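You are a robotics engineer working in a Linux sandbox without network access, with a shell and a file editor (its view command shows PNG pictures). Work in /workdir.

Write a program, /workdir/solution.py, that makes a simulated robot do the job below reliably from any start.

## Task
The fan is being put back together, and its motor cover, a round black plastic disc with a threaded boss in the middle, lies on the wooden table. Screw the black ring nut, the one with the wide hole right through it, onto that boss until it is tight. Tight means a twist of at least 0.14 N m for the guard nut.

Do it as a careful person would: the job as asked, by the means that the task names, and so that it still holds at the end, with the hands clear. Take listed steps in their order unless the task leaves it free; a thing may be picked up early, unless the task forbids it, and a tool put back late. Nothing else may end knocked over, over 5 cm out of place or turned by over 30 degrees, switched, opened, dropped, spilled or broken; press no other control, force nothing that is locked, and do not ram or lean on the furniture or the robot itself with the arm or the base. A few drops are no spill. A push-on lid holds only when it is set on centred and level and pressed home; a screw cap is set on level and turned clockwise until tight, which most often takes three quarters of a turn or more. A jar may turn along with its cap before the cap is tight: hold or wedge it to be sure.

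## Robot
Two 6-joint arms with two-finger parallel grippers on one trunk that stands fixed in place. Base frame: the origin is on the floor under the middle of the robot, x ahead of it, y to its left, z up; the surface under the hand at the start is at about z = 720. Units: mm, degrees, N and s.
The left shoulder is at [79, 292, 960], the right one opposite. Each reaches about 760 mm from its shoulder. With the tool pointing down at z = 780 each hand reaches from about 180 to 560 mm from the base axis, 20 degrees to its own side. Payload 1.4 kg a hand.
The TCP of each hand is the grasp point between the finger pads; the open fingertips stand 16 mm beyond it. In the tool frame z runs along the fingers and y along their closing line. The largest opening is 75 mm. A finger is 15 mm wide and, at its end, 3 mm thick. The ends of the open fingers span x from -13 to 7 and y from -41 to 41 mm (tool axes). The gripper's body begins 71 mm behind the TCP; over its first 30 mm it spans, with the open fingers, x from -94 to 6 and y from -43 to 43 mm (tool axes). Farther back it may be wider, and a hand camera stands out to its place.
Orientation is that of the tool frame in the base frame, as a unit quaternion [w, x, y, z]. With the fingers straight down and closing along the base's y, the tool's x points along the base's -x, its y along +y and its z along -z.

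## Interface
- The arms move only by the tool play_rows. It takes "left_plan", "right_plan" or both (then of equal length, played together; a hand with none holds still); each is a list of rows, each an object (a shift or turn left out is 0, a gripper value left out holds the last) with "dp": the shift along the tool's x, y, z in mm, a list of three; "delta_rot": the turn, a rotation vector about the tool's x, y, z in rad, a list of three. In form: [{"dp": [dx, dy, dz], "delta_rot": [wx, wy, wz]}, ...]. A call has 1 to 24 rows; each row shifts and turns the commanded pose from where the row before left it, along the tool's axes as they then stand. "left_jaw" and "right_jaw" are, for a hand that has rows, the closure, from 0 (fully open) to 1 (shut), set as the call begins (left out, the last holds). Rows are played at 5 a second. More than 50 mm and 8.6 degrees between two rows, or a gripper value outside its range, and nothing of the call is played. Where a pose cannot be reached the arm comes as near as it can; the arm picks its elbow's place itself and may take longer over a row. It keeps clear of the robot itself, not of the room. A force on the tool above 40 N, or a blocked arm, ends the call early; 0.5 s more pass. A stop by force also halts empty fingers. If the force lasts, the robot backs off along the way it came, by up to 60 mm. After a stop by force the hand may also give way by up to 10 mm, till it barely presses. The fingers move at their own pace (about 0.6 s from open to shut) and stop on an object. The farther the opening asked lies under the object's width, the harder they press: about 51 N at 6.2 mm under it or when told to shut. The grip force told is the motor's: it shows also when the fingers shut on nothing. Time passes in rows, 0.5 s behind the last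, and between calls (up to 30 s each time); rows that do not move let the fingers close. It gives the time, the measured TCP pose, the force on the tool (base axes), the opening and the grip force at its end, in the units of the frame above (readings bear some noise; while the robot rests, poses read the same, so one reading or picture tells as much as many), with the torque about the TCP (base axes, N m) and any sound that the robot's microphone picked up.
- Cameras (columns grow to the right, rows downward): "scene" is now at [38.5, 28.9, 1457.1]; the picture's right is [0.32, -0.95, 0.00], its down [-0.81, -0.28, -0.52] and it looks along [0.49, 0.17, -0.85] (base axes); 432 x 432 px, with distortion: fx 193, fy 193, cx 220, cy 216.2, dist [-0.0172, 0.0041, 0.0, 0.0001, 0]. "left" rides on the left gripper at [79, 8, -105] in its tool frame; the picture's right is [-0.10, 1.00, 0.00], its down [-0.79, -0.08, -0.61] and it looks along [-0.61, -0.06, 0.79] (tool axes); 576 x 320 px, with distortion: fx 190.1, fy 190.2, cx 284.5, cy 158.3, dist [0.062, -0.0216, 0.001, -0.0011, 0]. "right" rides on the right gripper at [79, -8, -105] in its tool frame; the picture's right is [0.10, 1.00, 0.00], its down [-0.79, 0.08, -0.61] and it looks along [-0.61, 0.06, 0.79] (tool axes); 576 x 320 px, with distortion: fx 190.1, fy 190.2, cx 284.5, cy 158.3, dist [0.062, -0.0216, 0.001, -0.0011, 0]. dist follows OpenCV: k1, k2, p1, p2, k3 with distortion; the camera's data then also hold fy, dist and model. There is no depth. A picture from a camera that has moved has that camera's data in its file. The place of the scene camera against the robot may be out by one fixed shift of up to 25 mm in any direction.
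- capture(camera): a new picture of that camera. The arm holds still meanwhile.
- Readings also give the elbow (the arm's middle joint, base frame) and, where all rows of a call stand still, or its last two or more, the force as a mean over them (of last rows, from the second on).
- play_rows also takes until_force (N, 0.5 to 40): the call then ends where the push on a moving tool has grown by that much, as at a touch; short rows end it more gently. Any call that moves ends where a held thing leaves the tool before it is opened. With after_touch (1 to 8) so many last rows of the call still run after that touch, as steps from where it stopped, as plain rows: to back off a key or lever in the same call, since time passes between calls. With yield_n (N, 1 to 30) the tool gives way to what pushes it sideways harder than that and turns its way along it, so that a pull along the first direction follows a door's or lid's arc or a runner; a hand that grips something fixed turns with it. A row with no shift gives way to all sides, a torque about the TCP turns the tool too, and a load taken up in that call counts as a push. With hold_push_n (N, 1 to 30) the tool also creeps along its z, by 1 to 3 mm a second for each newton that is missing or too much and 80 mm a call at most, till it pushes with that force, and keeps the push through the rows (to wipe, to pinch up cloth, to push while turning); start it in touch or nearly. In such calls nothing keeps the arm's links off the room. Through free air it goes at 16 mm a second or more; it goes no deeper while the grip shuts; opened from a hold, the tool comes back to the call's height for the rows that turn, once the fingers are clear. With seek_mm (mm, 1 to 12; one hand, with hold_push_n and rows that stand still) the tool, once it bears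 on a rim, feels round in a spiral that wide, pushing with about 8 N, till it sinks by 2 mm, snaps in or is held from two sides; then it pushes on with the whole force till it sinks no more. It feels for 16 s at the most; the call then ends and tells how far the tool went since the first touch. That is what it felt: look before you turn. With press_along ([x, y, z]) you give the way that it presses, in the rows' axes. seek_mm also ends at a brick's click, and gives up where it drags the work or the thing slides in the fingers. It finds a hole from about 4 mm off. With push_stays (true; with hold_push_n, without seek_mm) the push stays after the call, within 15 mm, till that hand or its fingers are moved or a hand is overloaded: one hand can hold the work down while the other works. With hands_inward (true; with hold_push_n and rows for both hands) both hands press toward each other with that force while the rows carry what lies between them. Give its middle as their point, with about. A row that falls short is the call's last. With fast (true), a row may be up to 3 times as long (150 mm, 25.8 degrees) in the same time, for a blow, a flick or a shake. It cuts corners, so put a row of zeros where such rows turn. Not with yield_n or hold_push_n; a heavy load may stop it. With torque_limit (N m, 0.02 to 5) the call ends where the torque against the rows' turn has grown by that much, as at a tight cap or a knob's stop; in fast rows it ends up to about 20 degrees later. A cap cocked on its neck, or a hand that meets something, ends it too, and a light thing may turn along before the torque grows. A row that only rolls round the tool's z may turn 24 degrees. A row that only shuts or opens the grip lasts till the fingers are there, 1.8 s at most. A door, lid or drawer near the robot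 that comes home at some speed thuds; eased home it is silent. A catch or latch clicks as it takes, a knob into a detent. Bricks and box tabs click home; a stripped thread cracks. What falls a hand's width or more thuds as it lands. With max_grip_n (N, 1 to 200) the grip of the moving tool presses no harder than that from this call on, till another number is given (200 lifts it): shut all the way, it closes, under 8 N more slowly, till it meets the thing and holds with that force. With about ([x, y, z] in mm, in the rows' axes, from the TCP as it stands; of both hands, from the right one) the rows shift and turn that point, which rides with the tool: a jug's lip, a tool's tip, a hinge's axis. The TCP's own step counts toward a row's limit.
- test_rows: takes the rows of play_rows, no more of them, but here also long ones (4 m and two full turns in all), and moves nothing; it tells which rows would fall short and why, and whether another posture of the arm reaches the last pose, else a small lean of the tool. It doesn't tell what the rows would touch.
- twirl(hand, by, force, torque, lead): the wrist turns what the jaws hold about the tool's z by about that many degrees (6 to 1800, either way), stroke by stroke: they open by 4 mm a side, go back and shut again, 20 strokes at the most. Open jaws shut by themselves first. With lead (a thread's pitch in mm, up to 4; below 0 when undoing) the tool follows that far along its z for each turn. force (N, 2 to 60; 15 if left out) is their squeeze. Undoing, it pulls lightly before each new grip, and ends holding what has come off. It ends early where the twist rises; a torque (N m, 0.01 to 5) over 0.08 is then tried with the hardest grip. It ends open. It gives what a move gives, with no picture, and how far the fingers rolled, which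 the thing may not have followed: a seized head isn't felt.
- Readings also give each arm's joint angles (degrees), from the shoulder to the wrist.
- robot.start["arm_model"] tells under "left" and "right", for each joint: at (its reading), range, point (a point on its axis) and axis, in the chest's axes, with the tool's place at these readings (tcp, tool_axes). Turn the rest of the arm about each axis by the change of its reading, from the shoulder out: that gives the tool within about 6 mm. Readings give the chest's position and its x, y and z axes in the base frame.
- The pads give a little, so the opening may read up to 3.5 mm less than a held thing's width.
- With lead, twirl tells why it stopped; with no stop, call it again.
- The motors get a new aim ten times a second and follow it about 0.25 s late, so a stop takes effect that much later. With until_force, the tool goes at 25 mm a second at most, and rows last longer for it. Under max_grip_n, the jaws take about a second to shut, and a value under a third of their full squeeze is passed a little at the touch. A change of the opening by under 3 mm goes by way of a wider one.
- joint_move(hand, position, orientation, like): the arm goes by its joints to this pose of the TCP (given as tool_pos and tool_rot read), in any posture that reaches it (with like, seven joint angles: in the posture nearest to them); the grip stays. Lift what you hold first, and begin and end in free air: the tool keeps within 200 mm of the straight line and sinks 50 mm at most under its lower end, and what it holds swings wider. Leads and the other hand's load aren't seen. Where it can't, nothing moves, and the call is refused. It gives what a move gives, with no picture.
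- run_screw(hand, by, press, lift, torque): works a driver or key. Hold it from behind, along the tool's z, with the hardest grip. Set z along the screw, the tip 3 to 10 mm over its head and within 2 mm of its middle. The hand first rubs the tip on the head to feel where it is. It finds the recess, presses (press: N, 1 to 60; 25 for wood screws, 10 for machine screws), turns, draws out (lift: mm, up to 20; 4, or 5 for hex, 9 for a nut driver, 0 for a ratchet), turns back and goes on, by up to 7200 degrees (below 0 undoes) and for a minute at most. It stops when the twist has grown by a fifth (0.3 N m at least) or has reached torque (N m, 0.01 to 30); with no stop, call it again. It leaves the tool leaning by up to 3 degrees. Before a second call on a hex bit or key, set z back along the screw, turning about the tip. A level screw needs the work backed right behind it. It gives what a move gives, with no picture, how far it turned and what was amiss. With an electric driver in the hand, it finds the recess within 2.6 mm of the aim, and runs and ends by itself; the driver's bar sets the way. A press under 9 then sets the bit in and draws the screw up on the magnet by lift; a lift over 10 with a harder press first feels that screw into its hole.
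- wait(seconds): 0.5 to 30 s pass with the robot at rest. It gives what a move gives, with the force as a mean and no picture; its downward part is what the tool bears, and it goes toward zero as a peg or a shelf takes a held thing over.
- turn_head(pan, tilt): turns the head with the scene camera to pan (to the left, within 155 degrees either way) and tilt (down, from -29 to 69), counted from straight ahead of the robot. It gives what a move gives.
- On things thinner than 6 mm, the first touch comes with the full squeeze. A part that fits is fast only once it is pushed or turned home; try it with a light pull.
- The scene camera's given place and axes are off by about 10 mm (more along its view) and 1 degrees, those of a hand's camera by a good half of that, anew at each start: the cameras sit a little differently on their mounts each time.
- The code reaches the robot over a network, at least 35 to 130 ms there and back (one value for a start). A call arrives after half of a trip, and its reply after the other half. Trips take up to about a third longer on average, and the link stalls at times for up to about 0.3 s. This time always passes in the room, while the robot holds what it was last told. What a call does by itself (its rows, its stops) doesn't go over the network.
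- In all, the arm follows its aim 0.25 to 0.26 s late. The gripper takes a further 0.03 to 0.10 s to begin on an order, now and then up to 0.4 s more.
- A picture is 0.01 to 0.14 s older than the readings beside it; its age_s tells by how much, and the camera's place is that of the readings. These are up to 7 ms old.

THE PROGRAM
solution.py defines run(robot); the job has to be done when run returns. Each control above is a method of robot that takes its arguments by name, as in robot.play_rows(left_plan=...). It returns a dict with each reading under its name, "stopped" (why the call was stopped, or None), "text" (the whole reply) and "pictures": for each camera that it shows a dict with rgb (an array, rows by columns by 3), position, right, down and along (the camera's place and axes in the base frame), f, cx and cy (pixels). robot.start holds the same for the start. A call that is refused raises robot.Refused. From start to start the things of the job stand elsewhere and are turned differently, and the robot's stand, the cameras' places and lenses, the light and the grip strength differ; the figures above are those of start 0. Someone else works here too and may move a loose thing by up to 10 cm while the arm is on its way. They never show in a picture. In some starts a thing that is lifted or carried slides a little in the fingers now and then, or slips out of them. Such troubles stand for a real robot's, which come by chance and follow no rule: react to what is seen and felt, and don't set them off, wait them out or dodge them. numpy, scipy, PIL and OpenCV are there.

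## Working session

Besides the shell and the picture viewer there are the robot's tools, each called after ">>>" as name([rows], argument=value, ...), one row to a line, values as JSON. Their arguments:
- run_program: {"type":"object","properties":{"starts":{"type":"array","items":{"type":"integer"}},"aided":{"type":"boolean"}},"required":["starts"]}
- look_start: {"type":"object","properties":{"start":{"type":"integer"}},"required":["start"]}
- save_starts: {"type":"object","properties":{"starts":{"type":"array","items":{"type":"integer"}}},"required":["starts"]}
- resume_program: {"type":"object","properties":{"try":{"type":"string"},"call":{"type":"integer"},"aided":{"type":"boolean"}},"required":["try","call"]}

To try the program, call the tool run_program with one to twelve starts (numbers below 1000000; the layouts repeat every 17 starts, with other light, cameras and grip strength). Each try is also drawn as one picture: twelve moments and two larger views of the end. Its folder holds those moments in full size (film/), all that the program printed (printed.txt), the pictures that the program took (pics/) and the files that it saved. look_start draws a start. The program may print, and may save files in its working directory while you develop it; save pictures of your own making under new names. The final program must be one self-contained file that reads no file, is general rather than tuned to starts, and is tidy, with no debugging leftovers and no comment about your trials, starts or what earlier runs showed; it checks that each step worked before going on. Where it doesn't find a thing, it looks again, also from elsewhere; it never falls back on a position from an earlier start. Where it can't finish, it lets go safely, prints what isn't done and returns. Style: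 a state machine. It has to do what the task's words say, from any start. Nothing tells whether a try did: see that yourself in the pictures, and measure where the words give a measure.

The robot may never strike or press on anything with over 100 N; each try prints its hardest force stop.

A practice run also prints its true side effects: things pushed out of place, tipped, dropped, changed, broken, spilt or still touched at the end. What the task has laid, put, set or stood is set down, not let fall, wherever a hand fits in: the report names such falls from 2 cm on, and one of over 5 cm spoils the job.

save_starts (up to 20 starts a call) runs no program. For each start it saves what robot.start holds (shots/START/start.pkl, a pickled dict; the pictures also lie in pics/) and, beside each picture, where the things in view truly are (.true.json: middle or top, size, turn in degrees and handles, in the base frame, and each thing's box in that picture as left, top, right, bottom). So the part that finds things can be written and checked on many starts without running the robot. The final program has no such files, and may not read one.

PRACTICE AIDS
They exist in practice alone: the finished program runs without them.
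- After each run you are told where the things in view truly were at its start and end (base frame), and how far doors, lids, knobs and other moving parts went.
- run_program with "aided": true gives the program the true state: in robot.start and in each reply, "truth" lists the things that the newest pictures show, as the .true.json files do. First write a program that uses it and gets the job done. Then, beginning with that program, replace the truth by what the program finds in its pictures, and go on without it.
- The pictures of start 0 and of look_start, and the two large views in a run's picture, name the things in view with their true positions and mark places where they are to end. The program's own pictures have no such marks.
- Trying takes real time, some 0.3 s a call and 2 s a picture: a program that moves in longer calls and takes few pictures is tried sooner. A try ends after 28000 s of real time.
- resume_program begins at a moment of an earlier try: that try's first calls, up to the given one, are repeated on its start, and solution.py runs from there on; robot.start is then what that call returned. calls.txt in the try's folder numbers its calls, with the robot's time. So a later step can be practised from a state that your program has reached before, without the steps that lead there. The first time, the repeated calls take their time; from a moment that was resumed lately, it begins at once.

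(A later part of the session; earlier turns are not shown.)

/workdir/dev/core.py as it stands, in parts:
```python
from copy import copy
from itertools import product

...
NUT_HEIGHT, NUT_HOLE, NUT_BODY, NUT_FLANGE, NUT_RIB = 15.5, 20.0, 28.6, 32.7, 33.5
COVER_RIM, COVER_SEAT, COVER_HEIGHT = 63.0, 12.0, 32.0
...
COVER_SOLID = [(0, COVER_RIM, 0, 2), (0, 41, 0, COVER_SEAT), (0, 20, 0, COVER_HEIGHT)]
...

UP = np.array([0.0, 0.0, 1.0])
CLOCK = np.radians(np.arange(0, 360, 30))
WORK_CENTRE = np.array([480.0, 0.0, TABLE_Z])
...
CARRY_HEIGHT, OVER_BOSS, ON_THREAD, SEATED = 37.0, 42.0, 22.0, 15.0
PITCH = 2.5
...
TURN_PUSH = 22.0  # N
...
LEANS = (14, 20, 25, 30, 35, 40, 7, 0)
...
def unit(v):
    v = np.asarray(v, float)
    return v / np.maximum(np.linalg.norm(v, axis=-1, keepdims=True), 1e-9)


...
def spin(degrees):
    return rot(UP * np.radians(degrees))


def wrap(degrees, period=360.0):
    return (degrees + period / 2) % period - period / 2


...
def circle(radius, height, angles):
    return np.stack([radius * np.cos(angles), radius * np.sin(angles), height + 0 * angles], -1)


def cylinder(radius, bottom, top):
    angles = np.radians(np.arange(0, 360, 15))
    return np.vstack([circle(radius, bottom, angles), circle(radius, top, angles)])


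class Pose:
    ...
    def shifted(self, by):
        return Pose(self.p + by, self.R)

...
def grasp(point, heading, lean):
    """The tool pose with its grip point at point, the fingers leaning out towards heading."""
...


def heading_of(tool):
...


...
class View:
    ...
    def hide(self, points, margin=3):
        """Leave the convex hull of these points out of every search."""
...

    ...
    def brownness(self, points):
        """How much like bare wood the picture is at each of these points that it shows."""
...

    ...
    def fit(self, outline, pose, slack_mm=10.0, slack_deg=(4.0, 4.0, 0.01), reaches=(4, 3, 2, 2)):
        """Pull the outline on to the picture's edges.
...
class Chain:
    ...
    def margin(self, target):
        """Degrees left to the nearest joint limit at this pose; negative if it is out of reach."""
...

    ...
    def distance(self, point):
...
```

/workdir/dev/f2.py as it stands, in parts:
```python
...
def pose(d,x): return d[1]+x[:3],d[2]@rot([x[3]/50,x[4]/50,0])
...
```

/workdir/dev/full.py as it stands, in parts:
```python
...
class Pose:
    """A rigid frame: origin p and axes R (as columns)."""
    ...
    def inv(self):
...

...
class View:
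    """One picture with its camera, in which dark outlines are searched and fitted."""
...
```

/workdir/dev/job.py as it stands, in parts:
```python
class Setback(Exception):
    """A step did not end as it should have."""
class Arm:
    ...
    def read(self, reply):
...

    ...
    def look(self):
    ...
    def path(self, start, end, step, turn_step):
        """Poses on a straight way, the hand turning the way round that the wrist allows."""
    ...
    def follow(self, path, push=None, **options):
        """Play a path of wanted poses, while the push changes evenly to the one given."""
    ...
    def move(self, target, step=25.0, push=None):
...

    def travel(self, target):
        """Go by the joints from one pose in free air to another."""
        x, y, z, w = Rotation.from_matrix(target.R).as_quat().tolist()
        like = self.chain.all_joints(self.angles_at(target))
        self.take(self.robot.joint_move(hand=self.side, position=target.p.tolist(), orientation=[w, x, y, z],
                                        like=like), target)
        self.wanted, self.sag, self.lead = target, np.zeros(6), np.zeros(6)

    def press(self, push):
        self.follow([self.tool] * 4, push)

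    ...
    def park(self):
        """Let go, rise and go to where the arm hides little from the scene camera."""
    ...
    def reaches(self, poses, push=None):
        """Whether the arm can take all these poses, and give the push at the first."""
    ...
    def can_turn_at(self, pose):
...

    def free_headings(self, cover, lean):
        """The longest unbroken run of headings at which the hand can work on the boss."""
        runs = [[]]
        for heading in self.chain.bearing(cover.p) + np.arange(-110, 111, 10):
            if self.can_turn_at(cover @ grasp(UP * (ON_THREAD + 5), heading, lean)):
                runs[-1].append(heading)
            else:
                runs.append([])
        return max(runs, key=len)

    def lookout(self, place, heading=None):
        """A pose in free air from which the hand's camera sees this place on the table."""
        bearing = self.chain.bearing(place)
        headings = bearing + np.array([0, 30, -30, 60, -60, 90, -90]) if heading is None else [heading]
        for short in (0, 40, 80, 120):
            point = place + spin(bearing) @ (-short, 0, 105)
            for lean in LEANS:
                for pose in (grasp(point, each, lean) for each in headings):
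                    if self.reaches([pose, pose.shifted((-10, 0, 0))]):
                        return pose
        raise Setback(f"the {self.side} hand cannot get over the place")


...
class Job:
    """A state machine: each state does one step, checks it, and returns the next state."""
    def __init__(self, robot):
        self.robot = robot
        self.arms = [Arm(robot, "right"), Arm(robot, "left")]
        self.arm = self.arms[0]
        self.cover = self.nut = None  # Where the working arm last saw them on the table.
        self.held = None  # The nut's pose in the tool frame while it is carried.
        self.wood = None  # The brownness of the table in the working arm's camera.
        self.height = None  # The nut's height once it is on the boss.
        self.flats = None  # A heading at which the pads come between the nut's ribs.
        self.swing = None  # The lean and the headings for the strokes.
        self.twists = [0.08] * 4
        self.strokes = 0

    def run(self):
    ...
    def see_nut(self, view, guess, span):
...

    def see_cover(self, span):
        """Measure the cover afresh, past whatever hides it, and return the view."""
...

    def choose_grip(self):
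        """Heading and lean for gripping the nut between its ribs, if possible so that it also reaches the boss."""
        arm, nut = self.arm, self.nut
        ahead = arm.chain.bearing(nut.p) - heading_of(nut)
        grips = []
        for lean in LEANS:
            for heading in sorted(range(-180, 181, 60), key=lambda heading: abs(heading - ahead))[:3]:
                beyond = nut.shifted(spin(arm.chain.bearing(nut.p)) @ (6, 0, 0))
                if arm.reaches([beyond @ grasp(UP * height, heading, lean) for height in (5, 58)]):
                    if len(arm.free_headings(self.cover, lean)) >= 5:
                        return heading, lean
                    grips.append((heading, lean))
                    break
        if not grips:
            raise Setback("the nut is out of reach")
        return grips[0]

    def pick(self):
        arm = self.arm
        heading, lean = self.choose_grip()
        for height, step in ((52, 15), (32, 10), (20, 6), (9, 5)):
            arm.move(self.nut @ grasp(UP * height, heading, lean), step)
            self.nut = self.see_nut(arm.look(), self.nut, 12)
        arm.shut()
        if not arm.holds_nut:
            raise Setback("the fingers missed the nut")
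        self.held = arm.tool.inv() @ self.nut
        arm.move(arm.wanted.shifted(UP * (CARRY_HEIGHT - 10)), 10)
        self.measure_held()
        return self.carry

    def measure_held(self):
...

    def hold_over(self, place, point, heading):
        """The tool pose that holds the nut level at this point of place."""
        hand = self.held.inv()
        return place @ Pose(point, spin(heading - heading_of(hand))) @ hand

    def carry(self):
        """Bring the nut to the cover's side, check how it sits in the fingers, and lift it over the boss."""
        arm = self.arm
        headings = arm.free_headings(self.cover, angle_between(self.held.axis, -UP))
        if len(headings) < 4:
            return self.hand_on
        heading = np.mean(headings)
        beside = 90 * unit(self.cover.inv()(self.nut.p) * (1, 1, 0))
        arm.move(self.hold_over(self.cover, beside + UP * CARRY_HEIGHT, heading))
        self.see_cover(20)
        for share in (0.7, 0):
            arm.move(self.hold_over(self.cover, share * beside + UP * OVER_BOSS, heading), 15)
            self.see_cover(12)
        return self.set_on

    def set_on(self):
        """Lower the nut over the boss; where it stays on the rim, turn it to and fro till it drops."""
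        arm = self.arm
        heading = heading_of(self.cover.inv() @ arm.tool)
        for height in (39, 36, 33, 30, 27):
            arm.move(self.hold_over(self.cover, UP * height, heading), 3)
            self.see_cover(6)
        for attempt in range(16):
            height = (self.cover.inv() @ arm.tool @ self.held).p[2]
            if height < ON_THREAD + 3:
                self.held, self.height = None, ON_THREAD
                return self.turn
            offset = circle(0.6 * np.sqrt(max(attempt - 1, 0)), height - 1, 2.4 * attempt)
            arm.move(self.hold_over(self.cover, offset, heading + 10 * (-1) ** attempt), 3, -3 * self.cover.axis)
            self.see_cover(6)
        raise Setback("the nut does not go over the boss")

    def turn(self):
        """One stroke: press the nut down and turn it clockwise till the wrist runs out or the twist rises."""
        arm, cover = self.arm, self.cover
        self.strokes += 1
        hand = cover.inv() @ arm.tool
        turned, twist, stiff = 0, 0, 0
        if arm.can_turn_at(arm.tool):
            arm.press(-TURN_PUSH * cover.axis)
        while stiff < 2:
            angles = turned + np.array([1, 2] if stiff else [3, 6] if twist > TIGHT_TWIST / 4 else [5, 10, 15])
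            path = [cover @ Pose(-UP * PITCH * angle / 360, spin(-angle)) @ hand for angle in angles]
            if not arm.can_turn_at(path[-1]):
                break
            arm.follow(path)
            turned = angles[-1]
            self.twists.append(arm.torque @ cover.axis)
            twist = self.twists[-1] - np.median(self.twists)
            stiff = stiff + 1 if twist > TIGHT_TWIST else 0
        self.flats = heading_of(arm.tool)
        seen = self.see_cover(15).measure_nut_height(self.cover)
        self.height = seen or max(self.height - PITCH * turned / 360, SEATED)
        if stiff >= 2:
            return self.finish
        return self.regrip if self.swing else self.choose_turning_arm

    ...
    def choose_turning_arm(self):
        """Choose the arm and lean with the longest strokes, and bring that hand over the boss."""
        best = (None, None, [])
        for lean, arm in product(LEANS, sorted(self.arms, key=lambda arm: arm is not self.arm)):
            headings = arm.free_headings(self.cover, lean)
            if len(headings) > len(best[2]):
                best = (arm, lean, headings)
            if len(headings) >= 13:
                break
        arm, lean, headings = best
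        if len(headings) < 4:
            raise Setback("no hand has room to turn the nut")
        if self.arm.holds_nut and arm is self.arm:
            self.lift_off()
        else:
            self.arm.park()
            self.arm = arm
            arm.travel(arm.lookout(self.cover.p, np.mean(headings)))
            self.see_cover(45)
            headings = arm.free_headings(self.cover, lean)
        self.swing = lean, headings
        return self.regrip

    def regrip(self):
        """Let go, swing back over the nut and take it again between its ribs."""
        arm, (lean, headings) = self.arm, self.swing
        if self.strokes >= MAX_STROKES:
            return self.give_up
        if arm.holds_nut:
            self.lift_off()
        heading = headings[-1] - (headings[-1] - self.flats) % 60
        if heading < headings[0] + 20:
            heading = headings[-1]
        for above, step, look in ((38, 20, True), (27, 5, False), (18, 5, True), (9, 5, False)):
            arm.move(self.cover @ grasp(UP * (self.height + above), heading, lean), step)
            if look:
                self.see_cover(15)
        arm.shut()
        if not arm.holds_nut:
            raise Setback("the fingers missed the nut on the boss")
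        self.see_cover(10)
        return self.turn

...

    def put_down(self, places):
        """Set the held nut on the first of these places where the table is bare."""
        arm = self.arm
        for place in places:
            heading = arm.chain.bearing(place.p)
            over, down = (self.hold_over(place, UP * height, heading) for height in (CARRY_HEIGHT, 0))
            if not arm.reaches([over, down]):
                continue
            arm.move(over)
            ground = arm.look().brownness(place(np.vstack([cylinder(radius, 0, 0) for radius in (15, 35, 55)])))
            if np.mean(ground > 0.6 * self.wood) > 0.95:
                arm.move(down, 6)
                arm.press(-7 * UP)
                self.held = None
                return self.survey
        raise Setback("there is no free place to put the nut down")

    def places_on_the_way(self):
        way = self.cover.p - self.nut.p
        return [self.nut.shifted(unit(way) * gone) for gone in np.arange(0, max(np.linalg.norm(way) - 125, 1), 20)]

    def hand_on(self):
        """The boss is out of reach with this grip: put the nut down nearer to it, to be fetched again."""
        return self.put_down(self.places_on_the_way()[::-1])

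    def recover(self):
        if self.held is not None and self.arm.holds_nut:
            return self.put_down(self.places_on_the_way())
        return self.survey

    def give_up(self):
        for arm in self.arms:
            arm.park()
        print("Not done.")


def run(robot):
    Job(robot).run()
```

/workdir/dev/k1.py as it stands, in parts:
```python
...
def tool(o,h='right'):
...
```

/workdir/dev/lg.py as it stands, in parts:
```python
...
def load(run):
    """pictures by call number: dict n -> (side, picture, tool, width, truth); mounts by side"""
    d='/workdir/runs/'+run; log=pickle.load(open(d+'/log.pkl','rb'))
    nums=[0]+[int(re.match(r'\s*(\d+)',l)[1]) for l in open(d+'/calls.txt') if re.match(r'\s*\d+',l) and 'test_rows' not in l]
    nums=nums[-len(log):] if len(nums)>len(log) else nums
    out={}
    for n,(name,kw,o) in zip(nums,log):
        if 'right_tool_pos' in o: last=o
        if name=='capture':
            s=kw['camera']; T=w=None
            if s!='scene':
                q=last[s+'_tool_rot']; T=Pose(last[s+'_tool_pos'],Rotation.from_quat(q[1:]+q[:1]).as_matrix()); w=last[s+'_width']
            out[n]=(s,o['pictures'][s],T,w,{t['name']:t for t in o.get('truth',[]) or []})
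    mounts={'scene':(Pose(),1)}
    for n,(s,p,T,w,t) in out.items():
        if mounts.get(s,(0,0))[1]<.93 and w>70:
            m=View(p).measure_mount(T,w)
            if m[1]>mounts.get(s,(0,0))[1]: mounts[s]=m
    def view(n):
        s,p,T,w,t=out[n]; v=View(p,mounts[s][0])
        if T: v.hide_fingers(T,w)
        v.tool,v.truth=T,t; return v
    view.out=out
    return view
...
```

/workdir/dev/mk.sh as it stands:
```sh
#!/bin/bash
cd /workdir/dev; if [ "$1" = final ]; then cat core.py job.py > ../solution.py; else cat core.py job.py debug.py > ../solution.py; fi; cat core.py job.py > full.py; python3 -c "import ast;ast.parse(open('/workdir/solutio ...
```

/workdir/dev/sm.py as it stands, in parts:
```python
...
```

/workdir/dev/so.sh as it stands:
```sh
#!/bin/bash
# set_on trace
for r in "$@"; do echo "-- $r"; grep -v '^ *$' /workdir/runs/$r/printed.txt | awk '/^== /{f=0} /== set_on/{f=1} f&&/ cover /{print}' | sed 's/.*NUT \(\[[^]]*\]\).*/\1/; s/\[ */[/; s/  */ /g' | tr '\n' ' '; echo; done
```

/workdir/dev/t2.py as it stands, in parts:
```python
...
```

```bash
cd /workdir/dev; python3 - <<'E'
s=open('lg.py').read()
s=s.replace("""q=last[s+'_tool_rot']; T=Pose(last[s+'_tool_pos'],Rotation.from_quat(q[1:]+q[:1]).as_matrix()); w=last[s+'_width']""","""st=log[0][2]; q=st[s+'_tool_rot']; T=Pose(st[s+'_tool_pos'],Rotation.from_quat(q[1:]+q[:1]).as_matrix()); w=last[s+'_width']
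                T=View(o['pictures'][s]).camera@View(st['pictures'][s]).camera.inv()@T""")
open('lg.py','w').write(s)
E
sed -i 's/if k>8/if k>6/' t2.py; python3 t2.py
```

```text
013_start1
   70 [ 86. -35.  39.] [ 1.13 -0.3  -0.88] [-0.52 -0.53  0.  ] 1.00 0.56 fixed 1.00
   72 [ 60. -22.  43.] [ 1.41 -0.4  -0.94] [-0.   -0.54  1.  ] 1.00 0.45 fixed 1.00
   74 [-0.  3. 41.] [ 1.9   0.   -1.34] [ 0.07 -1.15 -0.  ] 1.00 0.51 fixed 1.00
   76 [-2. -0. 38.] [ 3.11 -0.53 -1.08] [1.1  1.93 1.  ] 0.98 0.47 fixed 1.00
   78 [ 0. -1. 35.] [ 3.5  -0.63 -1.55] [1.36 1.09 1.  ] 1.00 0.33 fixed 1.00
   80 [-0. -1. 34.] [ 4.95 -0.41 -2.27] [1.02 1.02 0.99] 1.00 0.21 fixed 1.00
013_start4
   70 [ 90. -22.  37.] [ 1.17 -0.13 -0.9 ] [-0.3  -0.67  0.  ] 1.00 0.77 fixed 1.00
   72 [ 62. -14.  42.] [ 1.65 -0.42 -1.24] [-0.06 -0.56  1.  ] 1.00 0.53 fixed 1.00
   74 [-1. -2. 41.] [ 4.97  0.38 -2.26] [-0.97  2.82  0.02] 1.00 0.40 fixed 1.00
   76 [-1. -1. 39.] [ 5.95  0.31 -2.79] [-0.86  2.96  0.02] 1.00 0.33 fixed 1.00
   78 [-0. -0. 36.] [ 6.87  0.23 -3.31] [-0.7   2.9   0.01] 1.00 0.23 fixed 1.00
   80 [ 1.  1. 34.] [ 7.6   0.25 -3.63] [-0.82  3.14 -0.99] 1.00 0.22 fixed 1.00
013_start6
   66 [ 71. -58.  36.] [ 0.07 -0.03 -0.03] [ 0.05 -0.09  0.  ] 1.00 0.87 fixed 1.00
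   68 [ 48. -44.  42.] [ 0.14 -0.03 -0.07] [ 0.05 -0.09  0.  ] 1.00 0.87 fixed 1.00
   70 [ 1. -1. 41.] [ 0.65 -0.1  -0.32] [ 0.1  -0.16  1.  ] 1.00 0.65 fixed 1.00
   72 [-0.  0. 39.] [ 0.54 -0.1  -0.26] [ 0.16 -0.13  1.  ] 1.00 0.57 fixed 1.00
   74 [ 0. -0. 38.] [ 0.6  -0.21 -0.33] [ 0.32 -0.25  2.  ] 0.98 0.53 fixed 1.00
   76 [-2.  1. 32.] [ 3.16 -0.6  -0.67] [0.66 1.39 1.  ] 1.00 0.24 fixed 1.00
013_start8
   70 [ 72. -54.  35.] [ 1.31  0.1  -0.91] [-0.02 -0.81 -1.  ] 1.00 0.83 fixed 1.00
   72 [ 53. -37.  43.] [ 1.6  -0.   -1.06] [ 0.09 -0.9   1.  ] 1.00 0.78 fixed 1.00
   74 [ 1. -3. 41.] [ 3.43  0.78 -0.98] [-1.47  2.49 -2.  ] 0.93 0.52 fixed 0.98
   76 [ 2.  0. 41.] [ 2.7   0.16 -1.82] [-0.12 -1.47  1.  ] 0.98 0.51 fixed 1.00
   78 [ 0.  0. 38.] [ 3.63  0.59 -1.2 ] [-0.81  2.21  0.  ] 0.93 0.50 fixed 1.00
   80 [ 1.  1. 35.] [ 3.83  0.71 -1.4 ] [-0.77  2.1  20.  ] 0.90 0.46 fixed 0.97
```

```bash
cd /workdir/dev; python3 - <<'E'
s=open('job.py').read()
def rep(a,b):
    global s
    assert s.count(a)==1,(s.count(a),a); s=s.replace(a,b)
def block(start,end,new):
    global s
    a=s.index(start); b=s.index(end,a); s=s[:a]+new+s[b:]
rep('''        self.wanted, self.sag, self.lead = target, np.zeros(6), np.zeros(6)
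''','''        self.wanted, self.sag, self.lead = target, np.zeros(6), np.zeros(6)
        self.read(self.robot.wait(seconds=1.5))
''')
rep('''            if self.can_turn_at(cover @ grasp(UP * (ON_THREAD + 5), heading, lean)):''','''            pose = cover @ grasp(UP * (ON_THREAD + 5), heading, lean)
            if self.can_turn_at(pose.shifted(-5 * AHEAD)) and self.chain.margin(pose.shifted(5 * AHEAD)) > 3:''')
rep("pose.shifted((-10, 0, 0))","pose.shifted(-10 * AHEAD)")
block("    def choose_grip(self):","    def pick(self):",'''    def choose_grip(self):
        """Heading and lean for gripping the nut between its ribs, such that it can be taken as far as needed."""
        arm, nut = self.arm, self.nut
        bearing = arm.chain.bearing(nut.p)
        beyond = nut.shifted(spin(bearing) @ (6 * AHEAD))
        headings = sorted(range(-180, 181, 60), key=lambda heading: abs(heading + heading_of(nut) - bearing))[:3]
        grips = [(heading, lean) for lean, heading in product(LEANS, headings)
                 if arm.reaches([beyond @ grasp(UP * height, heading, lean) for height in (5, 58)])]
        if not grips:
            raise Setback("the nut is out of reach")
        for heading, lean in {lean: (heading, lean) for heading, lean in grips[::-1]}.values().__reversed__():
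            if len(arm.free_headings(self.cover, lean)) >= 5:
                return heading, lean
        for place, (heading, lean) in product(self.relay_places(), grips):
            if arm.chain.margin(grasp(place.p + (8, 0, 50), arm.chain.bearing(place.p), lean)) > 3:
                return heading, lean
        return grips[0]

''')
rep('''        for heading, lean in {lean: (heading, lean) for heading, lean in grips[::-1]}.values().__reversed__():
            if len(arm.free_headings(self.cover, lean)) >= 5:
                return heading, lean
''','''        for lean, alike in groupby(grips, key=lambda grip: grip[1]):
            if len(arm.free_headings(self.cover, lean)) >= 5:
                return next(alike)
''')
rep('''        for height, step in ((52, 15), (32, 10), (20, 6), (9, 5)):
            arm.move(self.nut @ grasp(UP * height, heading, lean), step)
            self.nut = self.see_nut(arm.look(), self.nut, 12)''','''        for height, step, span in ((58, 15, 25), (34, 10, 10), (21, 6, 6), (9, 5, 6)):
            arm.move(self.nut @ grasp(UP * height, heading, lean), step)
            self.nut = self.see_nut(arm.look(), self.nut, span)''')
block("        self.measure_held()\n        return self.carry","    def hold_over(",'''        self.held = arm.tool.inv() @ self.see_nut(arm.look(), arm.tool @ self.held, 9)
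        return self.carry

    def nut_has_slid(self, view):
        """Check the held nut's outline against the table, and measure it afresh if it is off."""
        if not self.arm.holds_nut:
            raise Setback("the nut slipped out of the fingers")
        for _, radius, bottom, top in COVER_SOLID:
            view.hide(self.cover(cylinder(radius, bottom, top)), 2)
        expected = self.arm.tool @ self.held
        _, support, visible = view.fit(ribbed_nut_outline, expected, 0.01, (0.01, 0.01, 0.01), (2,))
        if support > 0.7 or visible < 0.2:
            return False
        self.held = self.arm.tool.inv() @ self.see_nut(view, expected, 12)
        return True

''')
block("        heading = np.mean(headings)\n","    def turn(self):",'''        heading = np.mean(headings)
        beside = 90 * unit(self.cover.inv()(self.nut.p) * (1, 1, 0))
        arm.move(self.hold_over(self.cover, beside + UP * CARRY_HEIGHT, heading))
        self.nut_has_slid(self.see_cover(25))
        for share in (0.7, 0):
            arm.move(self.hold_over(self.cover, share * beside + UP * OVER_BOSS, heading), 15)
            if self.nut_has_slid(self.see_cover(12)):
                return self.carry
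        return self.set_on

    def set_on(self):
        """Lower the nut over the boss; where it stays on the rim, turn it to and fro till it drops."""
        arm = self.arm
        heading = heading_of(self.cover.inv() @ arm.tool)
        for height in (39, 36, 33, 30):
            arm.move(self.hold_over(self.cover, UP * height, heading), 3)
            self.see_cover(6)
        for attempt in range(30):
            height = (self.cover.inv() @ arm.tool @ self.held).p[2]
            if height < ON_THREAD + 3:
                self.held, self.height = None, ON_THREAD
                return self.turn
            offset = circle(0.4 * np.sqrt(max(attempt - 6, 0)), height - 1, 2.4 * attempt)
            wiggle = abs(wrap(5 * attempt + 20, 60)) - 15
            arm.move(self.hold_over(self.cover, offset, heading + wiggle), 3, -3 * self.cover.axis)
            self.see_cover(6)
        raise Setback("the nut does not go over the boss")

''')
rep('''            path = [cover @ Pose(-UP * PITCH * angle / 360, spin(-angle)) @ hand for angle in angles]
            if not arm.can_turn_at(path[-1]):
                break
            arm.follow(path)
            turned = angles[-1]
''','''            path = [cover @ Pose(-UP * PITCH * angle / 360, spin(-angle)) @ hand for angle in angles]
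            while path and not arm.can_turn_at(path[-1]):
                path.pop()
            if not path:
                break
            arm.follow(path, push)
            turned = angles[len(path) - 1]
''')
rep('''            arm.press(-TURN_PUSH * cover.axis)''','''            arm.press(push)''')
rep('''        hand = cover.inv() @ arm.tool
''','''        hand, push = cover.inv() @ arm.tool, -TURN_PUSH * cover.axis
''')
rep('''        self.flats = heading_of(arm.tool)
        seen''','''        arm.press(np.zeros(3))
        self.flats = heading_of(arm.tool)
        seen''')
rep('''        return self.regrip if self.swing else self.choose_turning_arm''','''        planned = self.swing and np.linalg.norm(self.cover.p - self.swing[2]) < 4
        return self.regrip if planned else self.choose_turning_arm''')
rep('''        arm, lean, headings = best
        if len(headings) < 4:''','''        arm, lean, headings = best
        if len(headings) < 8 and self.arm.holds_nut and self.room_made < 30:
            return self.make_room
        if len(headings) < 4:''')
rep("self.swing = lean, headings","self.swing = lean, headings, self.cover.p")
rep("arm, (lean, headings) = self.arm, self.swing","arm, (lean, headings, _) = self.arm, self.swing")
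rep('''    def regrip(self):''','''    def make_room(self):
        """Slide the cover a little, by its nut, towards the middle of the work place."""
        self.room_made += 15
        shift = self.cover.R @ (15 * unit((WORK_CENTRE - self.cover.p) * (1, 1, 0)))
        self.arm.move(self.arm.wanted.shifted(shift), 4)
        self.cover = self.cover.shifted(shift)
        self.see_cover(15)
        return self.choose_turning_arm

    def regrip(self):''')
rep("        self.strokes = 0\n","        self.strokes = self.room_made = 0\n")
block("    def put_down(self, places):","    def give_up(self):",'''    def put_down(self, places):
        """Set the held nut on the first of these places where the table is bare."""
        arm = self.arm
        for place in places:
            heading = arm.chain.bearing(place.p)
            over, down = (self.hold_over(place, UP * height, heading) for height in (CARRY_HEIGHT, 0))
            if not arm.reaches([over, down]):
                continue
            arm.move(over)
            view = arm.look()
            view.hide((arm.tool @ self.held)(cylinder(NUT_RIB + 3, -3, NUT_HEIGHT)))
            ground = view.brownness(place(np.vstack([cylinder(radius, 0, 0) for radius in (15, 35, 55)])))
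            if np.mean(ground > 0.6 * self.wood) > 0.95:
                arm.move(down, 6)
                arm.press(-7 * UP)
                self.held = None
                return self.survey
        raise Setback("there is no free place to put the nut down")

    def places_on_the_way(self):
        way = self.cover.p - self.nut.p
        return [self.nut.shifted(unit(way) * gone) for gone in np.arange(0, max(np.linalg.norm(way) - 125, 1), 15)]

    def relay_places(self):
        """Places where the nut can wait for the arm nearest to the cover, the easiest first."""
        taker = min(self.arms, key=lambda arm: arm.chain.distance(self.cover.p))
        return sorted(self.places_on_the_way(),
                      key=lambda place: max(arm.chain.distance(place.p) for arm in (self.arm, taker)))

    def hand_on(self):
        """The boss is out of reach with this grip: put the nut down nearer to it, to be fetched again."""
        return self.put_down(self.relay_places())

    def recover(self):
        arm = self.arm
        if self.held is None or not arm.holds_nut:
            return self.survey
        over_cover = (self.cover.inv() @ arm.tool @ self.held).p
        if np.linalg.norm(over_cover[:2]) < COVER_RIM:
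            arm.move(arm.tool.shifted(UP * (OVER_BOSS - over_cover[2])), 5, np.zeros(3))
        return self.put_down(self.places_on_the_way())

''')
open('job.py','w').write(s)
s=open('core.py').read()
rep("from itertools import product","from itertools import groupby, product")
rep("UP = np.array([0.0, 0.0, 1.0])","AHEAD, UP = np.array([1.0, 0.0, 0.0]), np.array([0.0, 0.0, 1.0])")
open('core.py','w').write(s)
E
cat > quick.py <<'E'
def _t(self):
    self.arm.press(-8*UP); self.arm.park(); print('stopped after set_on')
Job.turn = _t
E
./mk.sh; cat quick.py >> ../solution.py
```

```text
(no output)
```

>>> run_program(starts=[2,3,13,10,11,12,14,15,16,17,18,19], aided=true)

```text
start 2: the program ran to its end; ended at 88 s after 147 calls; force stops 0; side effects: none; picture: runs/015_start2/film.png
truly, at the start (base frame, mm): motor cover middle [547.0, 146.0, 736.0], turned -1.0 degrees; guard nut middle [550.0, -150.0, 728.0], turned -90.0 degrees; right table drawer middle [512.0, -298.0, 611.0], slid to 0.0 (shut 0.0, open 300.0); steel parts dish middle [680.0, 20.0, 733.0], turned -90.0 degrees; small oil cup middle [670.0, 350.0, 734.0], turned -90.0 degrees; grease brush middle [634.0, 250.0, 724.0], turned -90.0 degrees
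truly, at the end (base frame, mm): motor cover middle [545.0, 148.0, 736.0], turned -1.0 degrees; guard nut middle [545.0, 148.0, 750.0], turned -77.0 degrees; right table drawer middle [512.0, -298.0, 611.0], slid to 0.0 (shut 0.0, open 300.0); grease brush middle [634.0, 250.0, 724.0], turned -90.0 degrees; left table drawer middle [512.0, 157.0, 611.0], slid to 0.0 (shut 0.0, open 300.0); small oil cup middle [670.0, 350.0, 734.0], turned -90.0 degrees
truly, parts that move: right table drawer slides from 0 (shut) to 300 (open) mm: 0 at the start, 0 to 0 on the way, 0 at the end; left table drawer slides from 0 (shut) to 300 (open) mm: 0 at the start, 0 to 0 on the way, 0 at the end; rim ring clip turns from 0 (shut) to 80 (open) degrees: 80 at the start, 80 to 80 on the way, 80 at the end

start 3: the program ran to its end; ended at 183 s after 409 calls; force stops 0; side effects: motor cover was pushed out of place; picture: runs/015_start3/film.png
truly, at the start (base frame, mm): motor cover middle [339.0, 87.0, 736.0], turned 156.0 degrees; guard nut middle [566.0, -71.0, 728.0], turned -45.0 degrees; grease brush middle [343.0, 272.0, 724.0], turned -45.0 degrees; spinner nut middle [481.0, 226.0, 733.0], turned -45.0 degrees; small oil cup middle [297.0, 368.0, 734.0], turned -45.0 degrees; steel parts dish middle [537.0, 141.0, 733.0], turned -45.0 degrees; right table drawer middle [643.0, -202.0, 611.0], slid to 0.0 (shut 0.0, open 300.0); rim ring clip middle [360.0, 479.0, 727.0], turned to 80.0 degrees (shut 0.0, open 80.0)
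truly, at the end (base frame, mm): motor cover middle [454.0, 7.0, 736.0], turned 166.0 degrees; small oil cup middle [297.0, 368.0, 734.0], turned -45.0 degrees; grease brush middle [343.0, 272.0, 724.0], turned -45.0 degrees; rim ring clip middle [360.0, 479.0, 727.0], turned to 80.0 degrees (shut 0.0, open 80.0); spinner nut middle [481.0, 226.0, 733.0], turned -45.0 degrees; steel parts dish middle [537.0, 141.0, 733.0], turned -45.0 degrees; guard nut middle [454.0, 7.0, 750.0], turned -8.0 degrees; left table drawer middle [322.0, 120.0, 611.0], slid to 0.0 (shut 0.0, open 300.0)
truly, parts that move: right table drawer slides from 0 (shut) to 300 (open) mm: 0 at the start, 0 to 0 on the way, 0 at the end; rim ring clip turns from 0 (shut) to 80 (open) degrees: 80 at the start, 80 to 80 on the way, 80 at the end; left table drawer slides from 0 (shut) to 300 (open) mm: 0 at the start, 0 to 0 on the way, 0 at the end

start 13: the program ran to its end; ended at 51 s after 99 calls; force stops 0; side effects: none; picture: runs/015_start13/film.png
truly, at the start (base frame, mm): motor cover middle [370.0, 90.0, 736.0], turned 56.0 degrees; grease brush middle [378.0, 236.0, 724.0], turned -45.0 degrees; spinner nut middle [516.0, 191.0, 733.0], turned -45.0 degrees; steel parts dish middle [573.0, 106.0, 733.0], turned -45.0 degrees; small oil cup middle [332.0, 332.0, 734.0], turned -45.0 degrees; left table drawer middle [357.0, 85.0, 611.0], slid to 0.0 (shut 0.0, open 300.0); guard nut middle [601.0, -106.0, 728.0], turned -45.0 degrees; rim ring clip middle [396.0, 444.0, 727.0], turned to 80.0 degrees (shut 0.0, open 80.0)
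truly, at the end (base frame, mm): motor cover middle [368.0, 91.0, 736.0], turned 56.0 degrees; small oil cup middle [332.0, 332.0, 734.0], turned -45.0 degrees; grease brush middle [378.0, 236.0, 724.0], turned -45.0 degrees; rim ring clip middle [396.0, 444.0, 727.0], turned to 80.0 degrees (shut 0.0, open 80.0); guard nut middle [368.0, 91.0, 750.0], turned 5.0 degrees; spinner nut middle [516.0, 191.0, 733.0], turned -45.0 degrees; steel parts dish middle [573.0, 106.0, 733.0], turned -45.0 degrees; left table drawer middle [357.0, 85.0, 611.0], slid to 0.0 (shut 0.0, open 300.0)
truly, parts that move: left table drawer slides from 0 (shut) to 300 (open) mm: 0 at the start, 0 to 0 on the way, 0 at the end; rim ring clip turns from 0 (shut) to 80 (open) degrees: 80 at the start, 80 to 80 on the way, 80 at the end

start 10: the program ran to its end; ended at 226 s after 513 calls; force stops 0; side effects: motor cover was pushed out of place; picture: runs/015_start10/film.png
truly, at the start (base frame, mm): motor cover middle [298.0, 102.0, 736.0], turned -17.0 degrees; grease brush middle [343.0, 272.0, 724.0], turned -45.0 degrees; guard nut middle [566.0, -71.0, 728.0], turned -45.0 degrees; spinner nut middle [481.0, 226.0, 733.0], turned -45.0 degrees; small oil cup middle [297.0, 368.0, 734.0], turned -45.0 degrees; steel parts dish middle [537.0, 141.0, 733.0], turned -45.0 degrees; left table drawer middle [322.0, 120.0, 611.0], slid to 0.0 (shut 0.0, open 300.0); rim ring clip middle [360.0, 479.0, 727.0], turned to 80.0 degrees (shut 0.0, open 80.0); right table drawer middle [643.0, -202.0, 611.0], slid to 0.0 (shut 0.0, open 300.0)
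truly, at the end (base frame, mm): motor cover middle [413.0, 28.0, 736.0], turned 49.0 degrees; small oil cup middle [297.0, 368.0, 734.0], turned -45.0 degrees; grease brush middle [343.0, 272.0, 724.0], turned -45.0 degrees; rim ring clip middle [360.0, 479.0, 727.0], turned to 80.0 degrees (shut 0.0, open 80.0); spinner nut middle [481.0, 226.0, 733.0], turned -45.0 degrees; guard nut middle [413.0, 28.0, 750.0], turned -2.0 degrees; steel parts dish middle [537.0, 141.0, 733.0], turned -45.0 degrees; left table drawer middle [322.0, 120.0, 611.0], slid to 0.0 (shut 0.0, open 300.0)
truly, parts that move: left table drawer slides from 0 (shut) to 300 (open) mm: 0 at the start, 0 to 0 on the way, 0 at the end; rim ring clip turns from 0 (shut) to 80 (open) degrees: 80 at the start, 80 to 80 on the way, 80 at the end; right table drawer slides from 0 (shut) to 300 (open) mm: 0 at the start, 0 to 0 on the way, 0 at the end

start 11: the program ran to its end; ended at 50 s after 107 calls; force stops 0; side effects: none; picture: runs/015_start11/film.png
truly, at the start (base frame, mm): motor cover middle [395.0, 22.0, 736.0], turned -35.0 degrees; grease brush middle [343.0, 272.0, 724.0], turned -45.0 degrees; spinner nut middle [481.0, 226.0, 733.0], turned -45.0 degrees; small oil cup middle [297.0, 368.0, 734.0], turned -45.0 degrees; steel parts dish middle [537.0, 141.0, 733.0], turned -45.0 degrees; guard nut middle [566.0, -71.0, 728.0], turned -45.0 degrees; left table drawer middle [322.0, 120.0, 611.0], slid to 0.0 (shut 0.0, open 300.0); rim ring clip middle [360.0, 479.0, 727.0], turned to 80.0 degrees (shut 0.0, open 80.0)
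truly, at the end (base frame, mm): motor cover middle [393.0, 20.0, 736.0], turned -34.0 degrees; small oil cup middle [297.0, 368.0, 734.0], turned -45.0 degrees; grease brush middle [343.0, 272.0, 724.0], turned -45.0 degrees; rim ring clip middle [360.0, 479.0, 727.0], turned to 80.0 degrees (shut 0.0, open 80.0); spinner nut middle [481.0, 226.0, 733.0], turned -45.0 degrees; guard nut middle [393.0, 20.0, 750.0], turned -7.0 degrees; steel parts dish middle [537.0, 141.0, 733.0], turned -45.0 degrees; left table drawer middle [322.0, 120.0, 611.0], slid to 0.0 (shut 0.0, open 300.0)
truly, parts that move: left table drawer slides from 0 (shut) to 300 (open) mm: 0 at the start, 0 to 0 on the way, 0 at the end; rim ring clip turns from 0 (shut) to 80 (open) degrees: 80 at the start, 80 to 80 on the way, 80 at the end; right table drawer slides from 0 (shut) to 300 (open) mm: 0 at the start, 0 to 0 on the way, 0 at the end

start 12: the program ran to its end; ended at 249 s after 505 calls; force stops 0; side effects: motor cover was pushed out of place; picture: runs/015_start12/film.png
truly, at the start (base frame, mm): motor cover middle [301.0, 103.0, 736.0], turned 96.0 degrees; guard nut middle [566.0, -71.0, 728.0], turned -45.0 degrees; grease brush middle [343.0, 272.0, 724.0], turned -45.0 degrees; spinner nut middle [481.0, 226.0, 733.0], turned -45.0 degrees; small oil cup middle [297.0, 368.0, 734.0], turned -45.0 degrees; steel parts dish middle [537.0, 141.0, 733.0], turned -45.0 degrees; rim ring clip middle [360.0, 479.0, 727.0], turned to 80.0 degrees (shut 0.0, open 80.0)
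truly, at the end (base frame, mm): motor cover middle [412.0, 23.0, 736.0], turned 162.0 degrees; small oil cup middle [297.0, 368.0, 734.0], turned -45.0 degrees; grease brush middle [343.0, 272.0, 724.0], turned -45.0 degrees; spinner nut middle [481.0, 226.0, 733.0], turned -45.0 degrees; rim ring clip middle [360.0, 479.0, 727.0], turned to 80.0 degrees (shut 0.0, open 80.0); guard nut middle [412.0, 23.0, 750.0], turned -1.0 degrees; steel parts dish middle [537.0, 141.0, 733.0], turned -45.0 degrees; left table drawer middle [322.0, 120.0, 611.0], slid to 0.0 (shut 0.0, open 300.0)
truly, parts that move: rim ring clip turns from 0 (shut) to 80 (open) degrees: 80 at the start, 80 to 80 on the way, 80 at the end; left table drawer slides from 0 (shut) to 300 (open) mm: 0 at the start, 0 to 0 on the way, 0 at the end

start 14: the program ran to its end; ended at 66 s after 123 calls; force stops 0; side effects: none; picture: runs/015_start14/film.png
truly, at the start (base frame, mm): motor cover middle [316.0, 110.0, 736.0], turned -110.0 degrees; spinner nut middle [445.0, 262.0, 733.0], turned -45.0 degrees; grease brush middle [307.0, 307.0, 724.0], turned -45.0 degrees; guard nut middle [530.0, -35.0, 728.0], turned -45.0 degrees; steel parts dish middle [502.0, 177.0, 733.0], turned -45.0 degrees; small oil cup middle [262.0, 403.0, 734.0], turned -45.0 degrees; rim ring clip middle [325.0, 515.0, 727.0], turned to 80.0 degrees (shut 0.0, open 80.0); right table drawer middle [608.0, -166.0, 611.0], slid to 0.0 (shut 0.0, open 300.0)
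truly, at the end (base frame, mm): motor cover middle [316.0, 99.0, 736.0], turned -110.0 degrees; grease brush middle [307.0, 307.0, 724.0], turned -45.0 degrees; small oil cup middle [262.0, 403.0, 734.0], turned -45.0 degrees; spinner nut middle [445.0, 262.0, 733.0], turned -45.0 degrees; guard nut middle [316.0, 99.0, 750.0], turned -83.0 degrees; steel parts dish middle [502.0, 177.0, 733.0], turned -45.0 degrees; left table drawer middle [286.0, 155.0, 611.0], slid to 0.0 (shut 0.0, open 300.0)
truly, parts that move: rim ring clip turns from 0 (shut) to 80 (open) degrees: 80 at the start, 80 to 80 on the way, 80 at the end; right table drawer slides from 0 (shut) to 300 (open) mm: 0 at the start, 0 to 0 on the way, 0 at the end; left table drawer slides from 0 (shut) to 300 (open) mm: 0 at the start, 0 to 0 on the way, 0 at the end

start 15: the program ran to its end; ended at 52 s after 109 calls; force stops 0; side effects: none; picture: runs/015_start15/film.png
truly, at the start (base frame, mm): motor cover middle [296.0, 28.0, 736.0], turned -41.0 degrees; grease brush middle [343.0, 272.0, 724.0], turned -45.0 degrees; spinner nut middle [481.0, 226.0, 733.0], turned -45.0 degrees; steel parts dish middle [537.0, 141.0, 733.0], turned -45.0 degrees; small oil cup middle [297.0, 368.0, 734.0], turned -45.0 degrees; left table drawer middle [322.0, 120.0, 611.0], slid to 0.0 (shut 0.0, open 300.0); guard nut middle [566.0, -71.0, 728.0], turned -45.0 degrees; rim ring clip middle [360.0, 479.0, 727.0], turned to 80.0 degrees (shut 0.0, open 80.0)
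truly, at the end (base frame, mm): motor cover middle [295.0, 27.0, 736.0], turned -41.0 degrees; small oil cup middle [297.0, 368.0, 734.0], turned -45.0 degrees; grease brush middle [343.0, 272.0, 724.0], turned -45.0 degrees; spinner nut middle [481.0, 226.0, 733.0], turned -45.0 degrees; rim ring clip middle [360.0, 479.0, 727.0], turned to 80.0 degrees (shut 0.0, open 80.0); guard nut middle [295.0, 27.0, 750.0], turned 69.0 degrees; steel parts dish middle [537.0, 141.0, 733.0], turned -45.0 degrees; left table drawer middle [322.0, 120.0, 611.0], slid to 0.0 (shut 0.0, open 300.0)
truly, parts that move: left table drawer slides from 0 (shut) to 300 (open) mm: 0 at the start, 0 to 0 on the way, 0 at the end; rim ring clip turns from 0 (shut) to 80 (open) degrees: 80 at the start, 80 to 80 on the way, 80 at the end; right table drawer slides from 0 (shut) to 300 (open) mm: 0 at the start, 0 to 0 on the way, 0 at the end

start 16: the program ran to its end; ended at 53 s after 111 calls; force stops 0; side effects: none; picture: runs/015_start16/film.png
truly, at the start (base frame, mm): motor cover middle [388.0, 18.0, 736.0], turned -144.0 degrees; steel parts dish middle [502.0, 177.0, 733.0], turned -45.0 degrees; spinner nut middle [445.0, 262.0, 733.0], turned -45.0 degrees; grease brush middle [307.0, 307.0, 724.0], turned -45.0 degrees; guard nut middle [530.0, -35.0, 728.0], turned -45.0 degrees; small oil cup middle [262.0, 403.0, 734.0], turned -45.0 degrees; right table drawer middle [608.0, -166.0, 611.0], slid to 0.0 (shut 0.0, open 300.0)
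truly, at the end (base frame, mm): motor cover middle [386.0, 15.0, 736.0], turned -144.0 degrees; grease brush middle [307.0, 307.0, 724.0], turned -45.0 degrees; small oil cup middle [262.0, 403.0, 734.0], turned -45.0 degrees; spinner nut middle [445.0, 262.0, 733.0], turned -45.0 degrees; rim ring clip middle [325.0, 515.0, 727.0], turned to 80.0 degrees (shut 0.0, open 80.0); steel parts dish middle [502.0, 177.0, 733.0], turned -45.0 degrees; guard nut middle [386.0, 15.0, 750.0], turned -1.0 degrees; left table drawer middle [286.0, 155.0, 611.0], slid to 0.0 (shut 0.0, open 300.0)
truly, parts that move: right table drawer slides from 0 (shut) to 300 (open) mm: 0 at the start, 0 to 0 on the way, 0 at the end; rim ring clip turns from 0 (shut) to 80 (open) degrees: 80 at the start, 80 to 80 on the way, 80 at the end; left table drawer slides from 0 (shut) to 300 (open) mm: 0 at the start, 0 to 0 on the way, 0 at the end

start 17: the program ran to its end; ended at 53 s after 116 calls; force stops 0; side effects: none; picture: runs/015_start17/film.png
truly, at the start (base frame, mm): motor cover middle [328.0, -1.0, 736.0], turned -25.0 degrees; guard nut middle [530.0, -35.0, 728.0], turned -45.0 degrees; grease brush middle [307.0, 307.0, 724.0], turned -45.0 degrees; spinner nut middle [445.0, 262.0, 733.0], turned -45.0 degrees; steel parts dish middle [502.0, 177.0, 733.0], turned -45.0 degrees; right table drawer middle [608.0, -166.0, 611.0], slid to 0.0 (shut 0.0, open 300.0); small oil cup middle [262.0, 403.0, 734.0], turned -45.0 degrees
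truly, at the end (base frame, mm): motor cover middle [325.0, -6.0, 736.0], turned -26.0 degrees; grease brush middle [307.0, 307.0, 724.0], turned -45.0 degrees; small oil cup middle [262.0, 403.0, 734.0], turned -45.0 degrees; spinner nut middle [445.0, 262.0, 733.0], turned -45.0 degrees; rim ring clip middle [325.0, 515.0, 727.0], turned to 80.0 degrees (shut 0.0, open 80.0); steel parts dish middle [502.0, 177.0, 733.0], turned -45.0 degrees; guard nut middle [325.0, -6.0, 750.0], turned -2.0 degrees; left table drawer middle [286.0, 155.0, 611.0], slid to 0.0 (shut 0.0, open 300.0)
truly, parts that move: right table drawer slides from 0 (shut) to 300 (open) mm: 0 at the start, 0 to 0 on the way, 0 at the end; rim ring clip turns from 0 (shut) to 80 (open) degrees: 80 at the start, 80 to 80 on the way, 80 at the end; left table drawer slides from 0 (shut) to 300 (open) mm: 0 at the start, 0 to 0 on the way, 0 at the end

start 18: the program ran to its end; ended at 67 s after 118 calls; force stops 0; side effects: none; picture: runs/015_start18/film.png
truly, at the start (base frame, mm): motor cover middle [267.0, 42.0, 736.0], turned 91.0 degrees; grease brush middle [343.0, 272.0, 724.0], turned -45.0 degrees; spinner nut middle [481.0, 226.0, 733.0], turned -45.0 degrees; steel parts dish middle [537.0, 141.0, 733.0], turned -45.0 degrees; small oil cup middle [297.0, 368.0, 734.0], turned -45.0 degrees; guard nut middle [566.0, -71.0, 728.0], turned -45.0 degrees; left table drawer middle [322.0, 120.0, 611.0], slid to 0.0 (shut 0.0, open 300.0); rim ring clip middle [360.0, 479.0, 727.0], turned to 80.0 degrees (shut 0.0, open 80.0)
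truly, at the end (base frame, mm): motor cover middle [263.0, 43.0, 736.0], turned 89.0 degrees; small oil cup middle [297.0, 368.0, 734.0], turned -45.0 degrees; grease brush middle [343.0, 272.0, 724.0], turned -45.0 degrees; rim ring clip middle [360.0, 479.0, 727.0], turned to 80.0 degrees (shut 0.0, open 80.0); spinner nut middle [481.0, 226.0, 733.0], turned -45.0 degrees; guard nut middle [263.0, 43.0, 750.0], turned 44.0 degrees; steel parts dish middle [537.0, 141.0, 733.0], turned -45.0 degrees; left table drawer middle [322.0, 120.0, 611.0], slid to 0.0 (shut 0.0, open 300.0)
truly, parts that move: left table drawer slides from 0 (shut) to 300 (open) mm: 0 at the start, 0 to 0 on the way, 0 at the end; rim ring clip turns from 0 (shut) to 80 (open) degrees: 80 at the start, 80 to 80 on the way, 80 at the end

start 19: the program ran to its end; ended at 92 s after 156 calls; force stops 0; side effects: none; picture: runs/015_start19/film.png
truly, at the start (base frame, mm): motor cover middle [547.0, 146.0, 736.0], turned -1.0 degrees; guard nut middle [550.0, -150.0, 728.0], turned -90.0 degrees; small oil cup middle [670.0, 350.0, 734.0], turned -90.0 degrees; grease brush middle [634.0, 250.0, 724.0], turned -90.0 degrees
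truly, at the end (base frame, mm): motor cover middle [543.0, 145.0, 736.0], turned 0.0 degrees; guard nut middle [543.0, 145.0, 750.0], turned -66.0 degrees; right table drawer middle [512.0, -298.0, 611.0], slid to 0.0 (shut 0.0, open 300.0); grease brush middle [634.0, 250.0, 724.0], turned -90.0 degrees; left table drawer middle [512.0, 157.0, 611.0], slid to 0.0 (shut 0.0, open 300.0); small oil cup middle [670.0, 350.0, 734.0], turned -90.0 degrees
truly, parts that move: left table drawer slides from 0 (shut) to 300 (open) mm: 0 at the start, 0 to 0 on the way, 0 at the end; right table drawer slides from 0 (shut) to 300 (open) mm: 0 at the start, 0 to 0 on the way, 0 at the end; rim ring clip turns from 0 (shut) to 80 (open) degrees: 80 at the start, 80 to 80 on the way, 80 at the end
```

```bash
cd /workdir/dev; python3 sm.py 015 | sed 's/<stopped.*mount//' | cut -c1-300; ./so.sh 015_start{3,10,12,14,18} | cut -c1-330; grep -v '^ *$' ../runs/015_start3/printed.txt | awk '/Setback/{f=1} f{print; n++} n>4{exit}' | cut -c1-170
```

```text
2 L2 sv ins pick-r carry hand_on put_down sv ins pick-l carry set_on  ['0.99', '0.94']
3 L3 sv ins pick-r carry set_on <set_on: the cover is not where it was expected>(25) recover put_down <recover: there is no free place to put the nut down> recover put_down <recover: there is no free place to put the nut down> recover put_down <recover: there is no free place to put the nut down> re
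10 L10 sv ins pick-r carry set_on <set_on: the nut does not go over the boss>(34) recover put_down <recover: there is no free place to put the nut down> recover put_down <recover: there is no free place to put the nut down> recover put_down <recover: there is no free place to put the nut down> recov
11 L11 sv ins pick-r carry set_on  ['0.92', '0.98']
12 L12 sv ins pick-r carry set_on <set_on: the nut does not go over the boss>(34) recover put_down <recover: there is no free place to put the nut down> recover put_down <recover: there is no free place to put the nut down> recover put_down <recover: there is no free place to put the nut down> recov
13 L13 sv ins pick-r carry set_on  ['0.95']
14 L14 sv ins pick-l carry set_on  ['1.00']
15 L15 sv ins pick-r carry set_on  ['1.00']
16 L16 sv ins pick-r carry set_on  ['0.95']
17 L0 sv ins pick-r carry set_on  ['0.96']
18 L1 sv ins pick-r carry set_on  ['0.96']
19 L2 sv ins pick-r carry hand_on put_down sv ins pick-l carry set_on  ['0.97', '0.96']
-- 015_start3
[0.1 0. 39.4] [0.9 -0.5 36.3] [0.4 0.8 35.5] [-0.7 -0.8 31.5] [0.7 -0.8 31.5] [2.5 -0.3 31.4] [3.1 1.3 31.5] [2.6 0.2 31.3] [1.6 -0.2 31.3] [-0.1 0.6 31.2] [-1.1 2. 31.3] [-1. 3.2 31.4] [0.1 4.4 31.3] [-0.8 3.9 31.2] [-2.3 3. 31.4] [-2.3 1.2 31.6] [-1.1 0.1 31.4] [0.4 -0.6 31.5] [1.9 -0.3 31.4] [1.3 -0.9 31.2] [0. -0.2 31.3] [-1
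-- 015_start10
[0. 0.8 39.5] [-1.2 -1.1 35.2] [0.7 1.4 35. ] [0.9 1.4 32.4] [-0.5 1.4 32.5] [-1.7 0.5 32.3] [-2.4 -0.9 32.2] [-1.3 0.2 32.2] [0.7 -0. 32.2] [1.7 -1.2 32.2] [2.1 -2.6 32.2] [1.5 -3.4 32.2] [0.1 -3.2 32.2] [1.1 -1.9 32.3] [1.7 0.3 32.2] [0.5 1.7 32.3] [-0.9 2.2 32.3] [-2.8 2.3 32.3] [-3.6 1.4 32.3] [-2.2 2.2 32.3] [-0. 2.5 32.3] 
-- 015_start12
[0.2 1.8 41.9] [0.8 0.5 36.3] [2.4 1.3 35.5] [1.6 0. 32.2] [0.1 0. 32.2] [-1.1 -0.9 32.2] [-0.7 -2.2 32.2] [-0.6 -0.4 32.2] [1.2 0. 32.1] [3. -0. 32.2] [3.9 -0.8 32.2] [4.6 -2.1 32.2] [4.4 -3.5 32.2] [3.8 -1.3 32.2] [2.6 0.8 32.2] [0.8 2.5 32.2] [-1.1 2.8 32.3] [-2.3 1.9 32.1] [-3.3 0.6 32.4] [-2.4 2.1 32.4] [-0.8 3.3 32.2] [0.9
-- 015_start14
[0.2 -0.7 39. ] [0.1 -0.8 35.8] [0.7 -0.4 33.2] [0.3 -0.2 32.1] [2. -0.6 32.2] [2.2 0.6 32.2] [2.1 1.6 32.1] [1.9 -0.1 32.2] [0.8 -1.8 32.2] [-0.4 -2. 32.2] [-0.8 -1. 32.1] [-0.8 -0.3 32.1] [-0.6 0.4 32. ] [0.6 -0.6 32.2] [1.6 0.1 32.2] [1.4 0.9 32.1] [0.6 1.1 31.9] [-0.1 0.6 23.6] 
-- 015_start18
[-1. 1.7 40.4] [-1.3 -1.3 35.5] [-1.1 -2.3 32.7] [-1. -2.2 32.8] [0.4 -2.2 32.8] [1.7 -1.2 32.7] [0.8 0.3 32.6] [2. -0. 32.6] [1.1 -0.9 32.6] [-0.4 -0.2 29.6] [-0.3 -0.2 25.1] [0. -0.4 22.3] 
Setback in set_on: the cover is not where it was expected
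== recover right 61.6 cpu 2
   #133 mv r 63.2 [331.7  51.3 751.4] hd 41 e [ -4.8  -8.8 -15.5] [-2.1  1.6 -0.3] F [1.6, 1.5, -3.1] Tz 0.04 w 59.1
== put_down right 63.2 cpu 2
   #135 mv r 66.3 [571.  -77.2 764.9] hd 40 e [ 2.8 -0.6  4.9] [-0.5 -0.4 -0.2] F [-2.5, -1.0, 0.9] Tz -0.02 w 59.1
```

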